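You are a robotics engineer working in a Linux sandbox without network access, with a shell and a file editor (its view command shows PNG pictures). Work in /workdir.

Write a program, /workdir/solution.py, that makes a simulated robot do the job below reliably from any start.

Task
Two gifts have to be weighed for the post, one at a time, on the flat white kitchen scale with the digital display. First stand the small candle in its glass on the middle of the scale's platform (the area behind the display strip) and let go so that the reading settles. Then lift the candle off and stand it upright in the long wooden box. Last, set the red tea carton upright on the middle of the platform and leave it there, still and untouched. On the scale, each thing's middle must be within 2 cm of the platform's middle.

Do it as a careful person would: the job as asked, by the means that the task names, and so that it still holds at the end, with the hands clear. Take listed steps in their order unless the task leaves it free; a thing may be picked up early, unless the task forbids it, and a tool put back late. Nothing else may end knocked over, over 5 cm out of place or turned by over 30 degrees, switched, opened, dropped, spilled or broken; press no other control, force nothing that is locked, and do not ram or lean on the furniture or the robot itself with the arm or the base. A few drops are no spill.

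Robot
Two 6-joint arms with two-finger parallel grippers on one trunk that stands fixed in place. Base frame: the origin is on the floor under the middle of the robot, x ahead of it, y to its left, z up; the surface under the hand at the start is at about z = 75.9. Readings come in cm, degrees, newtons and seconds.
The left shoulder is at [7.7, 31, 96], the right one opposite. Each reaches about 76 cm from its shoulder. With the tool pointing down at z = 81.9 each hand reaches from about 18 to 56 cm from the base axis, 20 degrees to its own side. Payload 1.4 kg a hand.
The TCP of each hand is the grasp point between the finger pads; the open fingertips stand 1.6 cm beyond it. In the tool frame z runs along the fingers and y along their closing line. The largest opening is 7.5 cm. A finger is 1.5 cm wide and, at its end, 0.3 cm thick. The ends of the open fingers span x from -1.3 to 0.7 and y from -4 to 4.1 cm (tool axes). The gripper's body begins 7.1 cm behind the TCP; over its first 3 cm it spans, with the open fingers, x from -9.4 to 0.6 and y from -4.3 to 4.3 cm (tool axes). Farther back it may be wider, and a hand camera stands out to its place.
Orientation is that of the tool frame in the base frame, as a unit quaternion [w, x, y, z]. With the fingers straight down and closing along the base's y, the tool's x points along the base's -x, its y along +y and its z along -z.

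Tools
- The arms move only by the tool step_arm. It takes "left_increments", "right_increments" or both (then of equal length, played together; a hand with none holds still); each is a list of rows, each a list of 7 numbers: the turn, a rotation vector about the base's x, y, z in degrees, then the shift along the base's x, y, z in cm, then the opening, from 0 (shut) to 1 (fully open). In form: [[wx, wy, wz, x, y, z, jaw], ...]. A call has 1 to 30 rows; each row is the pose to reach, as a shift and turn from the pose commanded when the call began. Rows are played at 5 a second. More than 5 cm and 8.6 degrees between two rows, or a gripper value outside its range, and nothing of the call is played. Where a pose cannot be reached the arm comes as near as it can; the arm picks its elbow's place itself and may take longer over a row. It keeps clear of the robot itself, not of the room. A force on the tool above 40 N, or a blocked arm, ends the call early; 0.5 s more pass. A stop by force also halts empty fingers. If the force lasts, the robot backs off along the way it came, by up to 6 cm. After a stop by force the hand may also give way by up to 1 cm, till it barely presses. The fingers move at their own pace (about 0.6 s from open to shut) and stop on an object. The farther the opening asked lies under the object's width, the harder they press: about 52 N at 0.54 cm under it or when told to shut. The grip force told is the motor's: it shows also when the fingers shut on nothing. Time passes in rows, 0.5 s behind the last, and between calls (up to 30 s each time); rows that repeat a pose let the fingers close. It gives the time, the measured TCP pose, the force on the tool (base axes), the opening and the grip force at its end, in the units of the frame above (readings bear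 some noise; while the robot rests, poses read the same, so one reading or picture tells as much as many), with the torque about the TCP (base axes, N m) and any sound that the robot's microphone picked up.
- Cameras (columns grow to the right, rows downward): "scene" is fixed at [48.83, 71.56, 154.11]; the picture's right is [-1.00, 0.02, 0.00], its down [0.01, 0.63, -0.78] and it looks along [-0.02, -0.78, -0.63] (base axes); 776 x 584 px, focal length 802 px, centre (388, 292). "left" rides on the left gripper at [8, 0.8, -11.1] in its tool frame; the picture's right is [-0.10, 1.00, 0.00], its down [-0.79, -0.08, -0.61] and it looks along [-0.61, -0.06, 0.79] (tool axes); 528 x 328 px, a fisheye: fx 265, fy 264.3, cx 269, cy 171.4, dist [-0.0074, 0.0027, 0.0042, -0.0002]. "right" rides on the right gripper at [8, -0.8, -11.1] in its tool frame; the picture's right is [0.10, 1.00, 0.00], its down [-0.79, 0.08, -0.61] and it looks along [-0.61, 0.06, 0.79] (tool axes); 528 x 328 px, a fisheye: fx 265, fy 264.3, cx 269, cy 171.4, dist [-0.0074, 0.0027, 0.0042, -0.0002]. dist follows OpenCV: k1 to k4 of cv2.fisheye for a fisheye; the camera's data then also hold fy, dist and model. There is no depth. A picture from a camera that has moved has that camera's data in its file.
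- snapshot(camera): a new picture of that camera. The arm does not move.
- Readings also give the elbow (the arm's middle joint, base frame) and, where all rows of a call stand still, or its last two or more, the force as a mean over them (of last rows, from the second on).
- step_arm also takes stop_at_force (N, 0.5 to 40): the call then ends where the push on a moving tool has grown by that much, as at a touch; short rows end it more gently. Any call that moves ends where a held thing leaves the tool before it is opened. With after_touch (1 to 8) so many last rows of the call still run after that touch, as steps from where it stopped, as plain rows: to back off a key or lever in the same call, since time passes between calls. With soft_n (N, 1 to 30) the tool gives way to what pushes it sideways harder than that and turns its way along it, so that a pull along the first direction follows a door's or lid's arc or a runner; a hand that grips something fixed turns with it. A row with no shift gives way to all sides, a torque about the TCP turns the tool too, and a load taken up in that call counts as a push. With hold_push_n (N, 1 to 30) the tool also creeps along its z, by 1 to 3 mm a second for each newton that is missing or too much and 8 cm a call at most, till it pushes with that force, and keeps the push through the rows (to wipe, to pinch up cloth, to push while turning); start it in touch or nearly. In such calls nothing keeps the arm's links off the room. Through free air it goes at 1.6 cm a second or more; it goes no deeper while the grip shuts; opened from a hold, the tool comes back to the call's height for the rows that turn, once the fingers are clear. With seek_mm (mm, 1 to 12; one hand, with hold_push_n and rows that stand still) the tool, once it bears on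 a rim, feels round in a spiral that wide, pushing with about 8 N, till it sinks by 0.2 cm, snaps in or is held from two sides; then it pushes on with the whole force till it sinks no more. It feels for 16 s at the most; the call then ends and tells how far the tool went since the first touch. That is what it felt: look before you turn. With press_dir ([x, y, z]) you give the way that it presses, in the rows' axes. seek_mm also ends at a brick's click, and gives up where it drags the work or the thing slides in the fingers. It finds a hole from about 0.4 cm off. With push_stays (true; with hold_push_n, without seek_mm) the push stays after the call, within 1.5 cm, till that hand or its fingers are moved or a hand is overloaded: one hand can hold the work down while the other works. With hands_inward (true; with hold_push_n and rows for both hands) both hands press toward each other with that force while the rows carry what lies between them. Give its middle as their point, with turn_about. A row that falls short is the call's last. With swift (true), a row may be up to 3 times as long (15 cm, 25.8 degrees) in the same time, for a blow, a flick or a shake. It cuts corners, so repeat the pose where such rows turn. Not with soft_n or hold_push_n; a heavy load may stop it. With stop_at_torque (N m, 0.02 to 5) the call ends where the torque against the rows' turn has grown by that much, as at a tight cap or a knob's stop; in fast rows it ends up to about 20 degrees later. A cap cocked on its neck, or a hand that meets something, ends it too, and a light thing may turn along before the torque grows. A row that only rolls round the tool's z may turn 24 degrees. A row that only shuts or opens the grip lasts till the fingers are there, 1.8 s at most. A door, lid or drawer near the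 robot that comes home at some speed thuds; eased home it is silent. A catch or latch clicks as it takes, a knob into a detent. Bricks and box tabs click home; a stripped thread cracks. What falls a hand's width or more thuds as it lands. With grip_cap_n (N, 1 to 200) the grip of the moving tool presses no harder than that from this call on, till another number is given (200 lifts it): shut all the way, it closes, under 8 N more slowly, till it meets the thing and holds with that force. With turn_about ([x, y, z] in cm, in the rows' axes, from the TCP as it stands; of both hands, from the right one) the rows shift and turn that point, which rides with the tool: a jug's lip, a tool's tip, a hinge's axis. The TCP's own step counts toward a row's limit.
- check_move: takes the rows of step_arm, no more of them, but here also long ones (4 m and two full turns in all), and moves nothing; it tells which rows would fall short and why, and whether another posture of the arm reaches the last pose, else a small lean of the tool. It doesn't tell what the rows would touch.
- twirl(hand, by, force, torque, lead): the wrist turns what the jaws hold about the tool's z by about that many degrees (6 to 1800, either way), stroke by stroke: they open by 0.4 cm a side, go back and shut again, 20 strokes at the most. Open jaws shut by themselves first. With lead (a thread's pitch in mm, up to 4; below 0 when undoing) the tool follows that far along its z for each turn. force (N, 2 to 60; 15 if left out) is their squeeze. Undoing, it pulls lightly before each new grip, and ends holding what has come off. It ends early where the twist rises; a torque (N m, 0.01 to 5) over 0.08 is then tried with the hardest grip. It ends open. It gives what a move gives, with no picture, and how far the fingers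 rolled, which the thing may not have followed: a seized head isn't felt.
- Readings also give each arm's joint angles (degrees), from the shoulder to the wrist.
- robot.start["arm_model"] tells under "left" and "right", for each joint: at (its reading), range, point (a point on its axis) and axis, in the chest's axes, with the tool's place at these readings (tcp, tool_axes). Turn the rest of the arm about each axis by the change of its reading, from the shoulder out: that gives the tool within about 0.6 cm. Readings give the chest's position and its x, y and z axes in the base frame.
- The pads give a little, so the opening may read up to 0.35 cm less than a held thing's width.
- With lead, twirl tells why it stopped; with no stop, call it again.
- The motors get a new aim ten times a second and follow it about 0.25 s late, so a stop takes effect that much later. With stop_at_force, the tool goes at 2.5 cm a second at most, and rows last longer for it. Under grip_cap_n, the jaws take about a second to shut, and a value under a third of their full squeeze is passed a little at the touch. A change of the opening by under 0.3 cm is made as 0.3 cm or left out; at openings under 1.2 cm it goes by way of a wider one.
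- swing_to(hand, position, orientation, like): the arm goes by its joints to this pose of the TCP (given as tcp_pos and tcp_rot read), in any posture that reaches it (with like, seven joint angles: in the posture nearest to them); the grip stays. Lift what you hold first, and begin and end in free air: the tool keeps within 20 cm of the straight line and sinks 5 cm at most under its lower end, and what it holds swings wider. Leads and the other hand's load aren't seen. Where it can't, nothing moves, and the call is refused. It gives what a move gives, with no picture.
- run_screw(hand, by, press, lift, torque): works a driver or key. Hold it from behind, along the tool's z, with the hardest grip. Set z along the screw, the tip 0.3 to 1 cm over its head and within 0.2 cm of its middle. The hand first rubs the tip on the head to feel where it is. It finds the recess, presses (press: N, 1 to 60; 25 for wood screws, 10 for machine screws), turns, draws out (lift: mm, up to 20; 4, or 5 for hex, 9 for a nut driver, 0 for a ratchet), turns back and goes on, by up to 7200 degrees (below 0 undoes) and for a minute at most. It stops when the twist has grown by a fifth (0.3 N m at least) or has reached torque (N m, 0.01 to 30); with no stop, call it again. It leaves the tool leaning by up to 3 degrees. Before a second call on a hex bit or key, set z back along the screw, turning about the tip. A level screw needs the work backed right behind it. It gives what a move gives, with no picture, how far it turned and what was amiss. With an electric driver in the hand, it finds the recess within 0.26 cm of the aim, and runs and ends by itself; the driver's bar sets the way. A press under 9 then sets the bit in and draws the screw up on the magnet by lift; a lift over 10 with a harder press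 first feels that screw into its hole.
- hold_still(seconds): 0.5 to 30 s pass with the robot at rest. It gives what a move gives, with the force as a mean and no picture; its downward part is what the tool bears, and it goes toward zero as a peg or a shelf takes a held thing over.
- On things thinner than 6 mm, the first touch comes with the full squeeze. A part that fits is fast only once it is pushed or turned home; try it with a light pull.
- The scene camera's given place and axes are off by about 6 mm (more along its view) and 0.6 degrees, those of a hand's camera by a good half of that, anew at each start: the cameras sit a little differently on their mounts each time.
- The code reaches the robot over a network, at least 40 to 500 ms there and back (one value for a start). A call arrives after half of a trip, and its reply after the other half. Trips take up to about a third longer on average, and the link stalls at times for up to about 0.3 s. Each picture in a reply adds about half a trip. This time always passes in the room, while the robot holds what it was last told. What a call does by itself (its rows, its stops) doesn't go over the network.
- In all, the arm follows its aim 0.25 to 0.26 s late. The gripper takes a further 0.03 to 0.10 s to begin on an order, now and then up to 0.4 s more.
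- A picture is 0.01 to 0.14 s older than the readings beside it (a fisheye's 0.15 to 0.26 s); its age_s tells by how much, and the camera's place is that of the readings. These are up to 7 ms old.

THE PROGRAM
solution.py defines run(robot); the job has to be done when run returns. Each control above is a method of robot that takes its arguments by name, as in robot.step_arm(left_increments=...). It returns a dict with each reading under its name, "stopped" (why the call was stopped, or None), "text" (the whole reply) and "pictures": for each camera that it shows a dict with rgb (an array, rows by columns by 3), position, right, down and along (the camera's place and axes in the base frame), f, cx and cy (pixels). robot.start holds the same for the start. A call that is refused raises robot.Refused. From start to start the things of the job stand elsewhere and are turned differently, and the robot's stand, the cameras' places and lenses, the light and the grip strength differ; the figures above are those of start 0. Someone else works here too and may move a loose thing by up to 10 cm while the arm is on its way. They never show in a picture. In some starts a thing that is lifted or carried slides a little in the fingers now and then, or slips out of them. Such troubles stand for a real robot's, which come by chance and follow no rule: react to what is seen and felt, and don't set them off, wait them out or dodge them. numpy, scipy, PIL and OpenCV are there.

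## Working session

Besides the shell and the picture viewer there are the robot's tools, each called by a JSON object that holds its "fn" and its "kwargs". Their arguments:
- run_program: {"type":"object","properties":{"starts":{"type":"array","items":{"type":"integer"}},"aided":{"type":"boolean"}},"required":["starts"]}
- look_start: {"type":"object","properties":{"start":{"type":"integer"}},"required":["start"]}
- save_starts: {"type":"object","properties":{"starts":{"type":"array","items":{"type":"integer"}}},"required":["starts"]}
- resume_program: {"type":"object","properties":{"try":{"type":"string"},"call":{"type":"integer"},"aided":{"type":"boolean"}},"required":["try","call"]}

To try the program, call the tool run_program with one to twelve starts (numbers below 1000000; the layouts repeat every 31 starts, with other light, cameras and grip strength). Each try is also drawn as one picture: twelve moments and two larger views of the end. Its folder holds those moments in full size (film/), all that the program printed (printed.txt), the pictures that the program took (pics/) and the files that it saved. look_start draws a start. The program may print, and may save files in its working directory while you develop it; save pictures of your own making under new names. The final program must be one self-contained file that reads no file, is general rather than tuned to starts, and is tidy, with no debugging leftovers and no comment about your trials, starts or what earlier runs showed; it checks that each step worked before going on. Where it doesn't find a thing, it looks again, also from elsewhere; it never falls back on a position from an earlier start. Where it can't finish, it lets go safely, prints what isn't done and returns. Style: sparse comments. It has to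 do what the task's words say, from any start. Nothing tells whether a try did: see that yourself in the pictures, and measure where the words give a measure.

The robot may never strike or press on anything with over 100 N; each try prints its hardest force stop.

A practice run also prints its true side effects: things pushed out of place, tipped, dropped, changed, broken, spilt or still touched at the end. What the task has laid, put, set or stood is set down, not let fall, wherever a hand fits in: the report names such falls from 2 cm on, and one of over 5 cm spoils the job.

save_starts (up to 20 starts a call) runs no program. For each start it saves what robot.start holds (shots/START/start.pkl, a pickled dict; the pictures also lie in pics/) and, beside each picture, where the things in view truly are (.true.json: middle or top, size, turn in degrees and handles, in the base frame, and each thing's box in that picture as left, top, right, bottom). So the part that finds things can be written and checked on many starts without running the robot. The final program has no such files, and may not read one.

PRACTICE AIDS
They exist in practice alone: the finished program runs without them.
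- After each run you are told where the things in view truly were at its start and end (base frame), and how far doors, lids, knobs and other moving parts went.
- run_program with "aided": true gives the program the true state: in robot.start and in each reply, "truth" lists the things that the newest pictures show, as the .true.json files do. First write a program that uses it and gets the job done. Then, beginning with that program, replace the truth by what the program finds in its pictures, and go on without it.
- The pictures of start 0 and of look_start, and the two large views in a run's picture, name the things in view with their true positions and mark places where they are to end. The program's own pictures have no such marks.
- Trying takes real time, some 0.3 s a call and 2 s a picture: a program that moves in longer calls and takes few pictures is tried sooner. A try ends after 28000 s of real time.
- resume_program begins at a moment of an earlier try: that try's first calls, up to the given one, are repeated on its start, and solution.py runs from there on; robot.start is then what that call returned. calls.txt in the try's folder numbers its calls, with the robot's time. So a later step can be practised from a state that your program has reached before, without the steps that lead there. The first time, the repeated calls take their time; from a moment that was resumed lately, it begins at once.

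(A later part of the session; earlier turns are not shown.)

```bash
cd /workdir; cat src/f_arm.py src/g_plan.py
```

```text
# ---------------------------------------------------------------- driving the soft joints

STIFFNESS = np.array([80.0, 80, 80, 10, 10, 10])  # N m per radian
FRICTION_LAG = np.array([0.2, 0.2, 0.6, 0.42, 0.3, 0.3])
SHOULDER_LAG_PER_CM = 0.0135
RESIDUAL_LIMIT = np.array([0.4, 0.8, 0.9, 1.2, 0.6, 0.6])
MAX_ROWS = 30


class Interrupted(Exception):
    """The present attempt has gone wrong and has to be made again."""


class Arm:
    """One arm, driven in joint readings; its aim leads by what friction and load hold back."""

    def __init__(self, robot, side):
        self.robot, self.side = robot, side
        self.chain = Chain(robot.start, side)
        self.read(robot.start)
        self.aim = self.q
        self.jaw = 1.0
        self.load = 0.0
        self.way = np.zeros(6)
        self.residual = {-1: np.zeros(6), 1: np.zeros(6)}

    def read(self, reply):
        rot = Rotation.from_quat(np.roll(reply[self.side + "_tcp_rot"], -1)).as_matrix()
        self.q = self.chain.inverse(Pose(np.array(reply[self.side + "_tcp_pos"], float), rot))[0]
        self.opening = reply[self.side + "_grip_width"]

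    def lead(self, q, way, load):
        """How far the aim has to lie beyond joints that move this way under this load."""
        tool, axes, points = self.chain.frames(q)
        torque = np.sum(axes * np.cross(tool.pos - points, UP * load), -1) / 100
        lag = FRICTION_LAG + SHOULDER_LAG_PER_CM * length((points[4] - points[1])[:2]) * (np.arange(6) == 1)
        return np.degrees(torque / STIFFNESS) + way * lag + sum((way == w) * self.residual[w] for w in (-1, 1))

    def play(self, aims, **options):
        """Send joint aims as rows, with rows put in between where two lie too far apart."""
        poses = [self.chain.forward(self.aim)]
        for aim in aims:
            last, pose = poses[-1], self.chain.forward(aim)
            count = int(max(length(pose.pos - last.pos) / 4.8, length(turn_between(last.rot, pose.rot)) / 8.3)) + 1
            poses += [last.toward(pose, (k + 1) / count) for k in range(count)]
        for first in range(0, len(poses) - 1, MAX_ROWS):
            origin, *part = poses[first:first + MAX_ROWS + 1]
            rows = [[*turn_between(origin.rot, p.rot).tolist(), *(p.pos - origin.pos).tolist(), self.jaw] for p in part]
            reply = self.robot.step_arm(**{self.side + "_increments": rows}, **options)
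            self.read(reply)
            self.aim = self.chain.inverse(part[-1])[0]
            if reply["stopped"] or any("out of reach" in key for key in reply):
                self.aim, self.way = self.q, np.zeros(6)
                note("STOPPED", reply["text"]) #DEV
                raise Interrupted(reply["stopped"] or "the arm fell short")

    def follow(self, path, load=None, in_touch=False):
        """Go through these joint readings, taking up or giving away load on the way."""
        loads = np.linspace(self.load, self.load if load is None else load, min(len(path), 3) + 1)[1:]
        way, driven = self.way.copy(), np.zeros(6, bool)
        idle_lead = self.aim - self.q - self.lead(self.q, way, self.load)
        turning_point, aims = self.q.copy(), []
        for i, q in enumerate(path):
            moves = np.abs(q - turning_point) > 0.03
            way[moves], turning_point[moves] = np.sign(q - turning_point)[moves], q[moves]
            driven |= moves
            self.load = loads[min(i, len(loads) - 1)]
            aims.append(self.chain.within_limits(q + self.lead(q, way, self.load) + idle_lead * ~driven))
        self.way = way
        self.play(aims + aims[-1:])
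        missed = self.aim - self.q - self.lead(self.q, way, self.load)
        note(f"  follow {self.side} n={len(path)} miss", self.chain.forward(self.q).pos - self.chain.forward(path[-1]).pos, way * driven, missed, self.opening) #DEV
        if not in_touch:
            for w, residual in self.residual.items():
                residual[:] = np.clip(residual + missed * (driven & (way == w)), -RESIDUAL_LIMIT, RESIDUAL_LIMIT)

    def correct(self, shift):
        """Shift the tool a little by the three stiff joints alone."""
        tool, axes, points = self.chain.frames(self.q)
        slopes = np.radians(np.cross(axes, tool.pos - points))[:3].T
        change = np.linalg.solve(slopes.T @ slopes + 0.003 * np.eye(3), slopes.T @ shift)
        self.follow([self.q + np.r_[change, 0, 0, 0]])

    def grip(self, jaw, force=None):
        self.jaw = jaw
        self.play([self.aim] * 4, **({"grip_cap_n": force} if force else {}))


# ---------------------------------------------------------------- planning

STAND = (upright(0, 0, 0), Block(16, 43, 0, TABLE, 86.5))
APPROACH = 11.0
LEAST_SLACK, LEAST_ROOM, LEAST_CLEARANCE = 0.5, 2.5, -0.4
TUCK_RADIUS, TUCK_HEIGHT = 27, 103


@dataclass(frozen=True)
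class Gift:
    weight: float
    squeeze: float
    widths: tuple
    grip_heights: tuple


GIFTS = {"candle": Gift(2.2, 40, (6.3, 7.3), (4.4, 5.2)), "carton": Gift(0.6, 8, (5.0, 7.0), (4.8,))}


@dataclass
class Stop:
    """A tool pose at a thing, and the way from there into the free."""
    pose: Pose
    away: np.ndarray
    cost: float

    def backed(self, distance):
        return self.pose.shifted(self.away * distance)


@dataclass
class Grasp:
    side: str
    yaw: float
    pitch: float
    height: float
    slope: float

    def stop(self, name, thing):
        """The grasp on a thing as it stands now; the carton is taken across its width."""
        yaw = self.yaw + (wrap(bearing(thing.rot[:, 0]) - self.yaw, 180) if KINDS[name].period else 0)
        return Stop(tool_pose(thing.pos + UP * self.height, yaw, self.pitch), way_out(yaw, self.slope), 0)


def way_out(yaw, slope):
    return about_z(yaw) @ [-np.cos(np.radians(slope)), 0, np.sin(np.radians(slope))]


def crowding(clearance):
    return np.maximum(2.5 - clearance, 0) ** 2


class Planner:
    """Grasps, places and routes for one arm among the things as they are known now."""

    def __init__(self, world, side):
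        self.world, self.side = world, side
        self.chain = world.arms[side].chain
        self.solids = {name: [(world.pose(name), block) for block in KINDS[name].blocks]
                       for name in world.things if name not in world.holder}
        self.hand = hand_balls(FULL_OPENING)

    def clearance(self, poses, balls, without=()):
        """Least gap to the surroundings at each pose."""
        points = np.array([pose.place(balls[:, :3]) for pose in poses])
        gap = points[..., 2] - TABLE
        middle = points.mean((0, 1))
        size = length(points - middle).max() + 8
        for pose, block in [STAND] + [s for name in self.solids if name not in without for s in self.solids[name]]:
            if block.distance(pose.local(middle)) < size:
                gap = np.minimum(gap, block.distance(pose.local(points)))
        return (gap - balls[:, 3]).min(1)

    def strain(self, pose):
        """Cost of a pose for the joints; infinite where they cannot take it."""
        q, slack = self.world.readings_for(self.side, pose)
        room, slack = self.chain.room(q), min(slack, self.chain.slack(q))
        if slack < LEAST_SLACK or room < LEAST_ROOM:
            return np.inf
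        return 0.5 * max(2.5 - slack, 0) ** 2 + 0.03 * max(10 - room, 0) ** 2 + ((q[4] - 90) / 60) ** 2 + (q[5] / 120) ** 2

    def rate(self, name, thing, pose, yaw, slopes):
        """The best way in and out for the hand at a thing that stands at this pose."""
        best = Stop(pose, UP, np.inf), 90
        strain = self.strain(pose)
        if strain < np.inf:
            body = self.hand[self.hand[:, 2] < -5]
            for slope in slopes:
                away = way_out(yaw, slope)
                poses = [pose.shifted(away * d) for d in (0, 2, 4.5, 7.5, APPROACH)]
                gaps = self.clearance(poses, self.hand, without=[name])
                own = min(KINDS[name].blocks[0].distance(thing.local(p.place(body[:, :3]))).min() for p in poses[:3])
                cost = strain + self.strain(poses[-1]) / 3 + crowding(gaps).mean() + crowding(gaps.min()) \
                    + crowding(own + 1) + ((slope - slopes[0]) / 60) ** 2
                if min(gaps.min(), own) > LEAST_CLEARANCE and cost < best[0].cost:
                    best = Stop(pose, away, cost), slope
        return best

    def yaws_toward(self, point, step):
        return bearing(point[:2] - self.chain.base[:2]) + np.arange(-90, 91, step)

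    def grasps(self, name, pitch, height):
        """The cheapest grasp at this pitch and height, with its cost."""
        thing = self.world.pose(name)
        yaws = bearing(thing.rot[:, 0]) + np.array([0, 180]) if KINDS[name].period else self.yaws_toward(thing.pos, 7.5)
        best = np.inf, None
        for yaw in yaws:
            stop, slope = self.rate(name, thing, tool_pose(thing.pos + UP * height, yaw, pitch), yaw, slopes_for(pitch))
            if stop.cost < best[0]:
                best = stop.cost, Grasp(self.side, yaw, pitch, height, slope)
        return best

    def placing(self, name, spots, held, pitch):
        """The cheapest way to stand a thing, held at this pose in the tool frame, on one of the spots."""
        best = Stop(None, UP, np.inf)
        load = load_balls(name, held)
        for spot, spot_cost in spots:
            for yaw in self.yaws_toward(spot, 15):
                pose = tool_pose(spot, yaw, pitch)
                pose = pose.shifted(spot - pose.place(held.pos))
                stop, _ = self.rate(name, pose @ held, pose, yaw, slopes_for(pitch))
                if stop.cost + spot_cost < best.cost:
                    above = [pose.shifted(UP * h) for h in (3, 6.5, self.height_to_clear(spot))]
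                    gaps = np.minimum(self.clearance(above, self.hand, [name]), self.clearance(above, load, [name]))
                    stop.cost += spot_cost + crowding(gaps.min()) + self.strain(above[-1]) / 3
                    if gaps.min() > 0 and stop.cost < best.cost:
                        best = stop
        return best

    def height_to_clear(self, spot):
        """How high above a spot the way down begins."""
        in_box = "box" in self.solids and self.solids["box"][-1][1].beside(self.world.pose("box").local(spot)) < 0
        return BOX_HEIGHT + 2 if in_box else 3.5

    # ------------------------------------------------------------ routes, as lists of joint readings

    def tucked(self, azimuth, pitch=20):
        pose = tool_pose([*(self.chain.base + about_z(azimuth)[:, 0] * TUCK_RADIUS)[:2], TUCK_HEIGHT], azimuth, pitch)
        return self.chain.inverse(pose)[0]

    def straight(self, start, end):
        """Readings along a straight line between two poses."""
        count = int(max(length(end.pos - start.pos), length(turn_between(start.rot, end.rot)) / 2)) + 1
        return [self.world.readings_for(self.side, start.toward(end, (k + 1) / count))[0] for k in range(count)]

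    def route_cost(self, path, balls):
        if min(self.chain.room(q) for q in path) < 1 or min(self.chain.slack(q) for q in path) < 0.15:
            return np.inf
        poses = [self.world.tool(self.side, q) for q in path]
        gaps = np.concatenate([self.clearance(poses[i:i + 8], balls) for i in range(0, len(poses), 8)])
        if gaps.min() < min(gaps[0], gaps[-1], 0.8) - 0.5:
            return np.inf
        return crowding(gaps).sum() + 0.03 * len(path)

    def cheapest(self, paths, balls):
        costs = [self.route_cost(path, balls) for path in paths]
        note("  routes", np.array(costs)) #DEV
        if min(costs) == np.inf:
            raise Trouble("there is no free way for the arm")
        return paths[int(np.argmin(costs))]

    def travel(self, goal):
        """A route for the empty hand to these joint readings."""
        start, here = self.world.arms[self.side].q, self.world.tool(self.side)
        tucks = [self.tucked(self.chain.sign * q[0]) for q in (start, goal)]
        rises = [[]] + [self.straight(here, here.shifted(UP * h)) for h in (6, 14)]
        paths = [rise + joint_line([rise[-1] if rise else start, *via, goal])
                 for rise in rises for via in ([], tucks[:1], tucks[1:], tucks)]
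        return self.cheapest(paths, self.hand + [0, 0, 0, 1])

    def carry(self, name, goal, away):
        """A low route for a held thing to this tool pose, keeping it upright."""
        here = self.world.tool(self.side)
        balls = np.vstack([self.hand, load_balls(name, here.inverse() @ self.world.pose(name))])
        paths = []
        for rise, back in itertools.product((0, 2, 4.5, 8, 12, 16), (0, 5, 10)):
            level = max(here.pos[2], goal.pos[2]) + rise
            first = here.shifted(UP * (level - here.pos[2]) + back * unit(away * [1, 1, 0]))
            second = goal.shifted(UP * (level - goal.pos[2]))
            paths.append(self.straight(here, first) + self.straight(first, second) + self.straight(second, goal))
        return self.cheapest(paths, balls)


def slopes_for(pitch):
    return [90 - pitch] + [slope for slope in (10, 40, 65, 90) if abs(slope - 90 + pitch) > 12]


def load_balls(name, held):
    """Points all over a held thing, in the tool frame."""
    block = KINDS[name].blocks[0]
    points = np.array([(x * block.half_x, y * block.half_y, z) for x, y in square_grid(1, 0.5)
                       for z in (0, block.high / 2, block.high)])
    points[:, :2] -= unit(points[:, :2]) * np.maximum(block.beside(points), 0)[:, None]
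    return np.c_[held.place(points), np.zeros(len(points))]


def joint_line(corners):
    return [a + (b - a) * (k + 1) / count for a, b in zip(corners, corners[1:])
            for count in [int(np.abs(b - a).max() / 1.5) + 1] for k in range(count)]


def paced(chain, start, path, speed):
    """One reading per row along a path, at up to speed cm a row, starting and ending gently."""
    path = np.array([start, *path])
    poses = [chain.forward(q) for q in path]
    gone = np.cumsum([0] + [max(length(b.pos - a.pos), length(turn_between(a.rot, b.rot)) / 2, 1e-6)
                            for a, b in zip(poses, poses[1:])])
    count = int(gone[-1] / speed) + 3
    steps = np.minimum(np.minimum(np.arange(count) + 1, count - np.arange(count) - 0.3), 3)
    marks = np.cumsum(steps) / steps.sum() * gone[-1]
    return list(np.array([np.interp(marks, gone, column) for column in path.T]).T)


def plan_move(world, name, spots):
    """The arm and grasp that suit both where a thing stands and where it goes."""
    options = []
    for side, pitch, height in itertools.product(SIDES, range(0, 76, 5), GIFTS[name].grip_heights):
        planner = Planner(world, side)
        cost, grasp = planner.grasps(name, pitch, height)
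        if grasp:
            options.append((cost + ((pitch - 25) / 40) ** 2 + 0.3 * (height - GIFTS[name].grip_heights[0]), grasp))
    best = np.inf, None
    for cost, grasp in sorted(options, key=lambda option: option[0]):
        if cost < best[0]:
            held = grasp.stop(name, world.pose(name)).pose.inverse() @ world.pose(name)
            total = cost + Planner(world, grasp.side).placing(name, spots, held, grasp.pitch).cost
            if total < best[0]:
                best = total, grasp
    note("plan", name, best) #DEV
    return best[1]
```

```bash
cd /workdir; cat src/h_job.py dev/tail.py dev/build.sh dev/dims.py
```

```text
# ---------------------------------------------------------------- the job

NEEDED = ("scale", "box", "carton", "candle")
PARK_AZIMUTH = 55
ATTEMPTS = 6
BRISK, CALM, SLOW = 3.5, 2.0, 0.8
ON_MIDDLE = 1.2
SETTLING_S = 4


class Job:
    def __init__(self, robot):
        self.robot = robot
        self.arms = {side: Arm(robot, side) for side in SIDES}
        self.world = World(self.arms)

    # ------------------------------------------------------------ moving

    def go(self, side, path, speed, **options):
        arm = self.arms[side]
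        arm.follow(paced(arm.chain, arm.q, path, speed), **options)

    def travel(self, side, goal):
        if np.abs(goal - self.arms[side].q).max() > 2:
            self.go(side, Planner(self.world, side).travel(goal), BRISK)

    def park(self, side):
        self.travel(side, Planner(self.world, side).tucked(PARK_AZIMUTH * SIDES[side]))

    def reach(self, side, pose, speed=SLOW, within=None):
        """Go straight to a pose; within gives the errors allowed along the tool's axes."""
        self.go(side, Planner(self.world, side).straight(self.world.tool(side), pose), speed)
        for _ in range(4 if within else 0):
            off = pose.pos - self.world.tool(side).pos
            if np.all(np.abs(off @ pose.rot) < within):
                break
            self.arms[side].correct(off)

    # ------------------------------------------------------------ looking

    def picture(self, camera):
        return self.world.view(camera, self.robot.snapshot(camera=camera)["pictures"][camera])

    def look(self, cameras, watched=KINDS):
        views = [self.picture(camera) for camera in cameras]
        seen = self.world.update(views, watched)
        report(self, views) #DEV
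        return seen

    def survey(self):
        """Find all things and calibrate both arms, looking from further places while something is missing."""
        for side in SIDES:
            self.park(side)
        views = [self.picture("scene")]
        for aside in (0, 30, -30):
            for side, arm in self.arms.items():
                azimuth = bearing(TABLE_AREA[0] - arm.chain.base[:2]) + aside * SIDES[side]
                for pitch in (10, 38):
                    self.travel(side, Planner(self.world, side).tucked(azimuth, pitch))
                    views.append(self.picture(side))
                self.park(side)
            self.world.survey(views)
            report(self, views) #DEV
            if len(self.world.things) == len(KINDS):
                break
        missing = [name for name in NEEDED if name not in self.world.things]
        if missing:
            raise Trouble("cannot find the " + " and the ".join(missing))

    # ------------------------------------------------------------ picking up and setting down

    def spots(self, goal):
        """Where a thing may be stood, each place with its cost."""
        pose = self.world.pose(goal)
        if goal == "scale":
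            return [(pose.place(PLATFORM_MIDDLE), 0)]
        return [(pose.place([x, 0, BOX_FLOOR]), (x / 7) ** 2) for x in (0, -3, 3, -6, 6)]

    def is_at(self, name, goal):
        place = self.world.pose(goal).local(self.world.pose(name).pos)[:2]
        if goal == "scale":
            return length(place - PLATFORM_MIDDLE[:2]) < ON_MIDDLE
        return bool(np.all(np.abs(place) < np.subtract(BOX_INSIDE, CANDLE_RADIUS - 1)))

    def close_in(self, name, grasp):
        """Bring the open fingers round a thing, measuring it afresh at each step."""
        side, world = grasp.side, self.world
        planned = {other: world.pose(other) for other in world.things}
        self.travel(side, world.readings_for(side, grasp.stop(name, planned[name]).backed(APPROACH))[0])
        for distance in (6, 3, 0, 0, None):
            world.belief.loosen(name, (0, 0, 1, 0.2, 0.2, 0))
            seen = self.look([side, "scene"], KINDS) if distance == 6 else self.look([side], [name])
            if name not in seen:
                raise Interrupted(f"the {name} is not where it was")
            if any(length(world.pose(other).pos - pose.pos) > 2 for other, pose in planned.items()):
                raise Interrupted("something has been moved")
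            stop = grasp.stop(name, world.pose(name))
            off = world.tool(side).local(stop.pose.pos)
            note("off", off) #DEV
            if np.all(np.abs(off) < (0.6, 0.35, 0.6)):
                return stop
            if distance is not None:
                self.reach(side, stop.backed(distance), within=(0.4, 0.12, 0.4))
        raise Interrupted(f"the fingers do not get round the {name}")

    def check_hold(self, name, side):
        narrowest, widest = GIFTS[name].widths
        if not narrowest < self.arms[side].opening < widest:
            raise Interrupted(f"the {name} is not in the fingers")

    def pick(self, name, grasp):
        side, arm = grasp.side, self.arms[grasp.side]
        stop = self.close_in(name, grasp)
        arm.grip(0, GIFTS[name].squeeze)
        self.check_hold(name, side)
        self.world.attach(name, side)
        here = self.world.tool(side)
        lifted = here.shifted(1.5 * UP + stop.away)
        self.go(side, Planner(self.world, side).straight(here, lifted), SLOW, load=GIFTS[name].weight)
        self.check_hold(name, side)
        self.look([side], ())
        return stop.away

    def bring(self, name, grasp, goal, away):
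        """Carry the held thing over its place; gives the stop that stands it there."""
        side, world = grasp.side, self.world
        for _ in range(3):
            planner, before = Planner(world, side), world.pose(goal)
            stop = planner.placing(name, self.spots(goal), world.grip(name), grasp.pitch)
            if stop.cost == np.inf:
                raise Trouble(f"the {name} cannot be brought to the {goal}")
            spot = stop.pose.place(world.grip(name).pos)
            self.go(side, planner.carry(name, stop.pose.shifted(UP * planner.height_to_clear(spot)), away), CALM)
            self.check_hold(name, side)
            world.belief.loosen(name, HELD_SPREAD)
            self.look([side, "scene"])
            now = world.pose(goal).place(before.local(spot))
            if length(world.pose(goal).pos - before.pos) < 1.5:
                return Stop(stop.pose.shifted(now - stop.pose.place(world.grip(name).pos)), stop.away, 0)
        raise Trouble(f"the {goal} does not stay in its place")

    def set_down(self, name, side, pose):
        """Lower the held thing till its support has the weight, then open the fingers."""
        self.reach(side, pose.shifted(0.8 * UP), within=(0.4, 0.3, 0.4))
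        self.check_hold(name, side)
        for depth in (0.4, 1.0, 1.6, 2.2):
            self.go(side, Planner(self.world, side).straight(self.world.tool(side), pose.shifted(-depth * UP)),
                    SLOW, load=0, in_touch=True)
            note("down", depth, self.world.tool(side).pos - pose.pos) #DEV
            if self.world.tool(side).pos[2] - pose.pos[2] > 0.35 - depth:
                break
        self.let_go(name, side)

    def let_go(self, name, side):
        self.world.stand(name, self.world.pose(name))
        self.arms[side].load = 0
        self.arms[side].grip(1)

    def transfer(self, name, goal):
        """Move a thing to the scale or into the box, and see that it stands there."""
        for _ in range(ATTEMPTS):
            grasp = plan_move(self.world, name, self.spots(goal))
            if grasp is None:
                raise Trouble(f"no arm can take the {name} to the {goal}")
            side = grasp.side
            self.park(next(other for other in SIDES if other != side))
            stop = self.bring(name, grasp, goal, self.pick(name, grasp))
            self.set_down(name, side, stop.pose)
            self.reach(side, self.world.tool(side).shifted(stop.away * APPROACH), 1.2)
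            if name in self.look([side, "scene"]) and self.is_at(name, goal):
                return
        raise Trouble(f"the {name} does not come to stand at the {goal}")

    def do(self):
        self.survey()
        self.transfer("candle", "scale")
        self.robot.hold_still(seconds=SETTLING_S)
        self.transfer("candle", "box")
        self.transfer("carton", "scale")
        for side in SIDES:
            self.park(side)


def run(robot):
    Job(robot).do()

# ================= development only
import pickle, time, traceback, os
np.set_printoptions(precision=2, suppress=True, linewidth=200)
cv2.setNumThreads(1)
_f = open('dev.txt', 'w'); LOG = []; TRUTH = {}; PICS = [0]; NOW = [0]
NAMES = {'jar candle': 'candle', 'tea box': 'carton', 'peg box': 'box'}
def note(*a): print('[%d t%.0f]' % (len(LOG) - 1, NOW[0]), *a, file=_f, flush=True)
class Spy:
    def __init__(s, robot): s.r = robot; s.start = robot.start; s.Refused = robot.Refused; LOG.append(('start', robot.start))
    def __getattr__(s, k):
        def call(**kw):
            r = getattr(s.r, k)(**kw); r['kw'] = kw; LOG.append((k, r)); NOW[0] = r.get('time_s', NOW[0])
            if k == 'snapshot':
                for t in r.get('truth', []):
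                    if t['name'] in NAMES and 'centre' in t: TRUTH[NAMES[t['name']]] = (np.array(t['centre']), t['yaw'], t['tilt'], len(LOG) - 1)
                    if t['name'] == 'kitchen scale pan': TRUTH['scale'] = (np.array(t['top']) - about_z(t['yaw']) @ [0, 1.8, .9], t['yaw'], 0, len(LOG) - 1)
            for key in r:
                if 'sound' in key or 'heard' in key: note('SOUND', r[key])
            return r
        return call
def report(job, views):
    w = job.world
    for v in views:
        note(' view', PICS[0], v.name, ' '.join(f'{n[:6]}:{m:.2f}/{s:.1f}' for n, (m, s) in v.matches.items()))
        S = 1.5 if v.name != 'scene' else 1; im = cv2.resize(v.rgb[..., ::-1].copy(), None, fx=S, fy=S, interpolation=cv2.INTER_CUBIC)
        for n in w.things:
            p = w.pose(n); rows = KINDS[n].outline(p.local(v.pose.pos)); P = p.place(rows[:, :3])
            for u in (v.project(P[w.unhidden(v, n, P)]) + .5) * S - .5: cv2.circle(im, tuple(np.clip(np.round(u * 8), -999, 99999).astype(int).tolist()), 8, (255, 0, 0), -1, cv2.LINE_AA, 3)
        cv2.imwrite('v%02d.jpg' % PICS[0], im); PICS[0] += 1
    for n in NEEDED:
        if n in w.things:
            p = w.pose(n); c = p.place([0, 0, {'candle': 3.3, 'carton': 3.9, 'box': 4.5, 'scale': .9}[n]])
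            if n in TRUTH and TRUTH[n][3] >= len(LOG) - 3:
                t = TRUTH[n]; note('   ', n, 'true', t[0], 'tilt', t[2], 'err', c - t[0], 'yaw %.1f' % (wrap(bearing(p.rot[:, 0]) - t[1], KINDS[n].period) if KINDS[n].period else 0), w.error(n) if n in w.holder else '')
            elif not TRUTH: note('   ', n, c, 'yaw %.1f' % bearing(p.rot[:, 0]), w.error(n) if n in w.holder else '')
_run = run
def run(robot):
    t = time.process_time()
    try: _run(Spy(robot))
    except Exception: note(traceback.format_exc()); print(traceback.format_exc()[-400:])
    finally: pickle.dump(LOG, open('log.pkl', 'wb')); print('calls', len(LOG), 'cpu %.0f' % (time.process_time() - t))
#!/bin/bash
cd /workdir; (cat src/a_*.py dev/dims.py src/[b-z]_*.py dev/tail.py "$@") > solution.py; python3 -c "import ast;ast.parse(open('solution.py').read())"
D=dict(sz=1.588,sx=8.524,sy=11.058,sr=2.202,dy=-8.621,dw=2.983,dh=1.149,oz=0.628,ox=21.300,oy=14.233,bx=12.833,by=6.856,bz=9.033,t0x=6.799,t0y=3.125,t1x=6.714,t1y=3.041,t1z=4.211,t2x=6.355,t2y=2.534,t2z=7.918,w0r=3.047,w1r=3.161,w0=0.214,w1=4.118,cr=1.995,c0=6.733,c1=8.318,lr=3.692,l0=0.100,l1=3.032,h0r=6.176,h0=15.148,h1r=4.380,h1=25.865,nx=5.715,ny=1.503,nz=13.519,f0=-0.059,f1=-0.022,f2=0.052,gz=1.560,g0=0.330,g1=0.330,g2=0.660,g3=1.659)
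```

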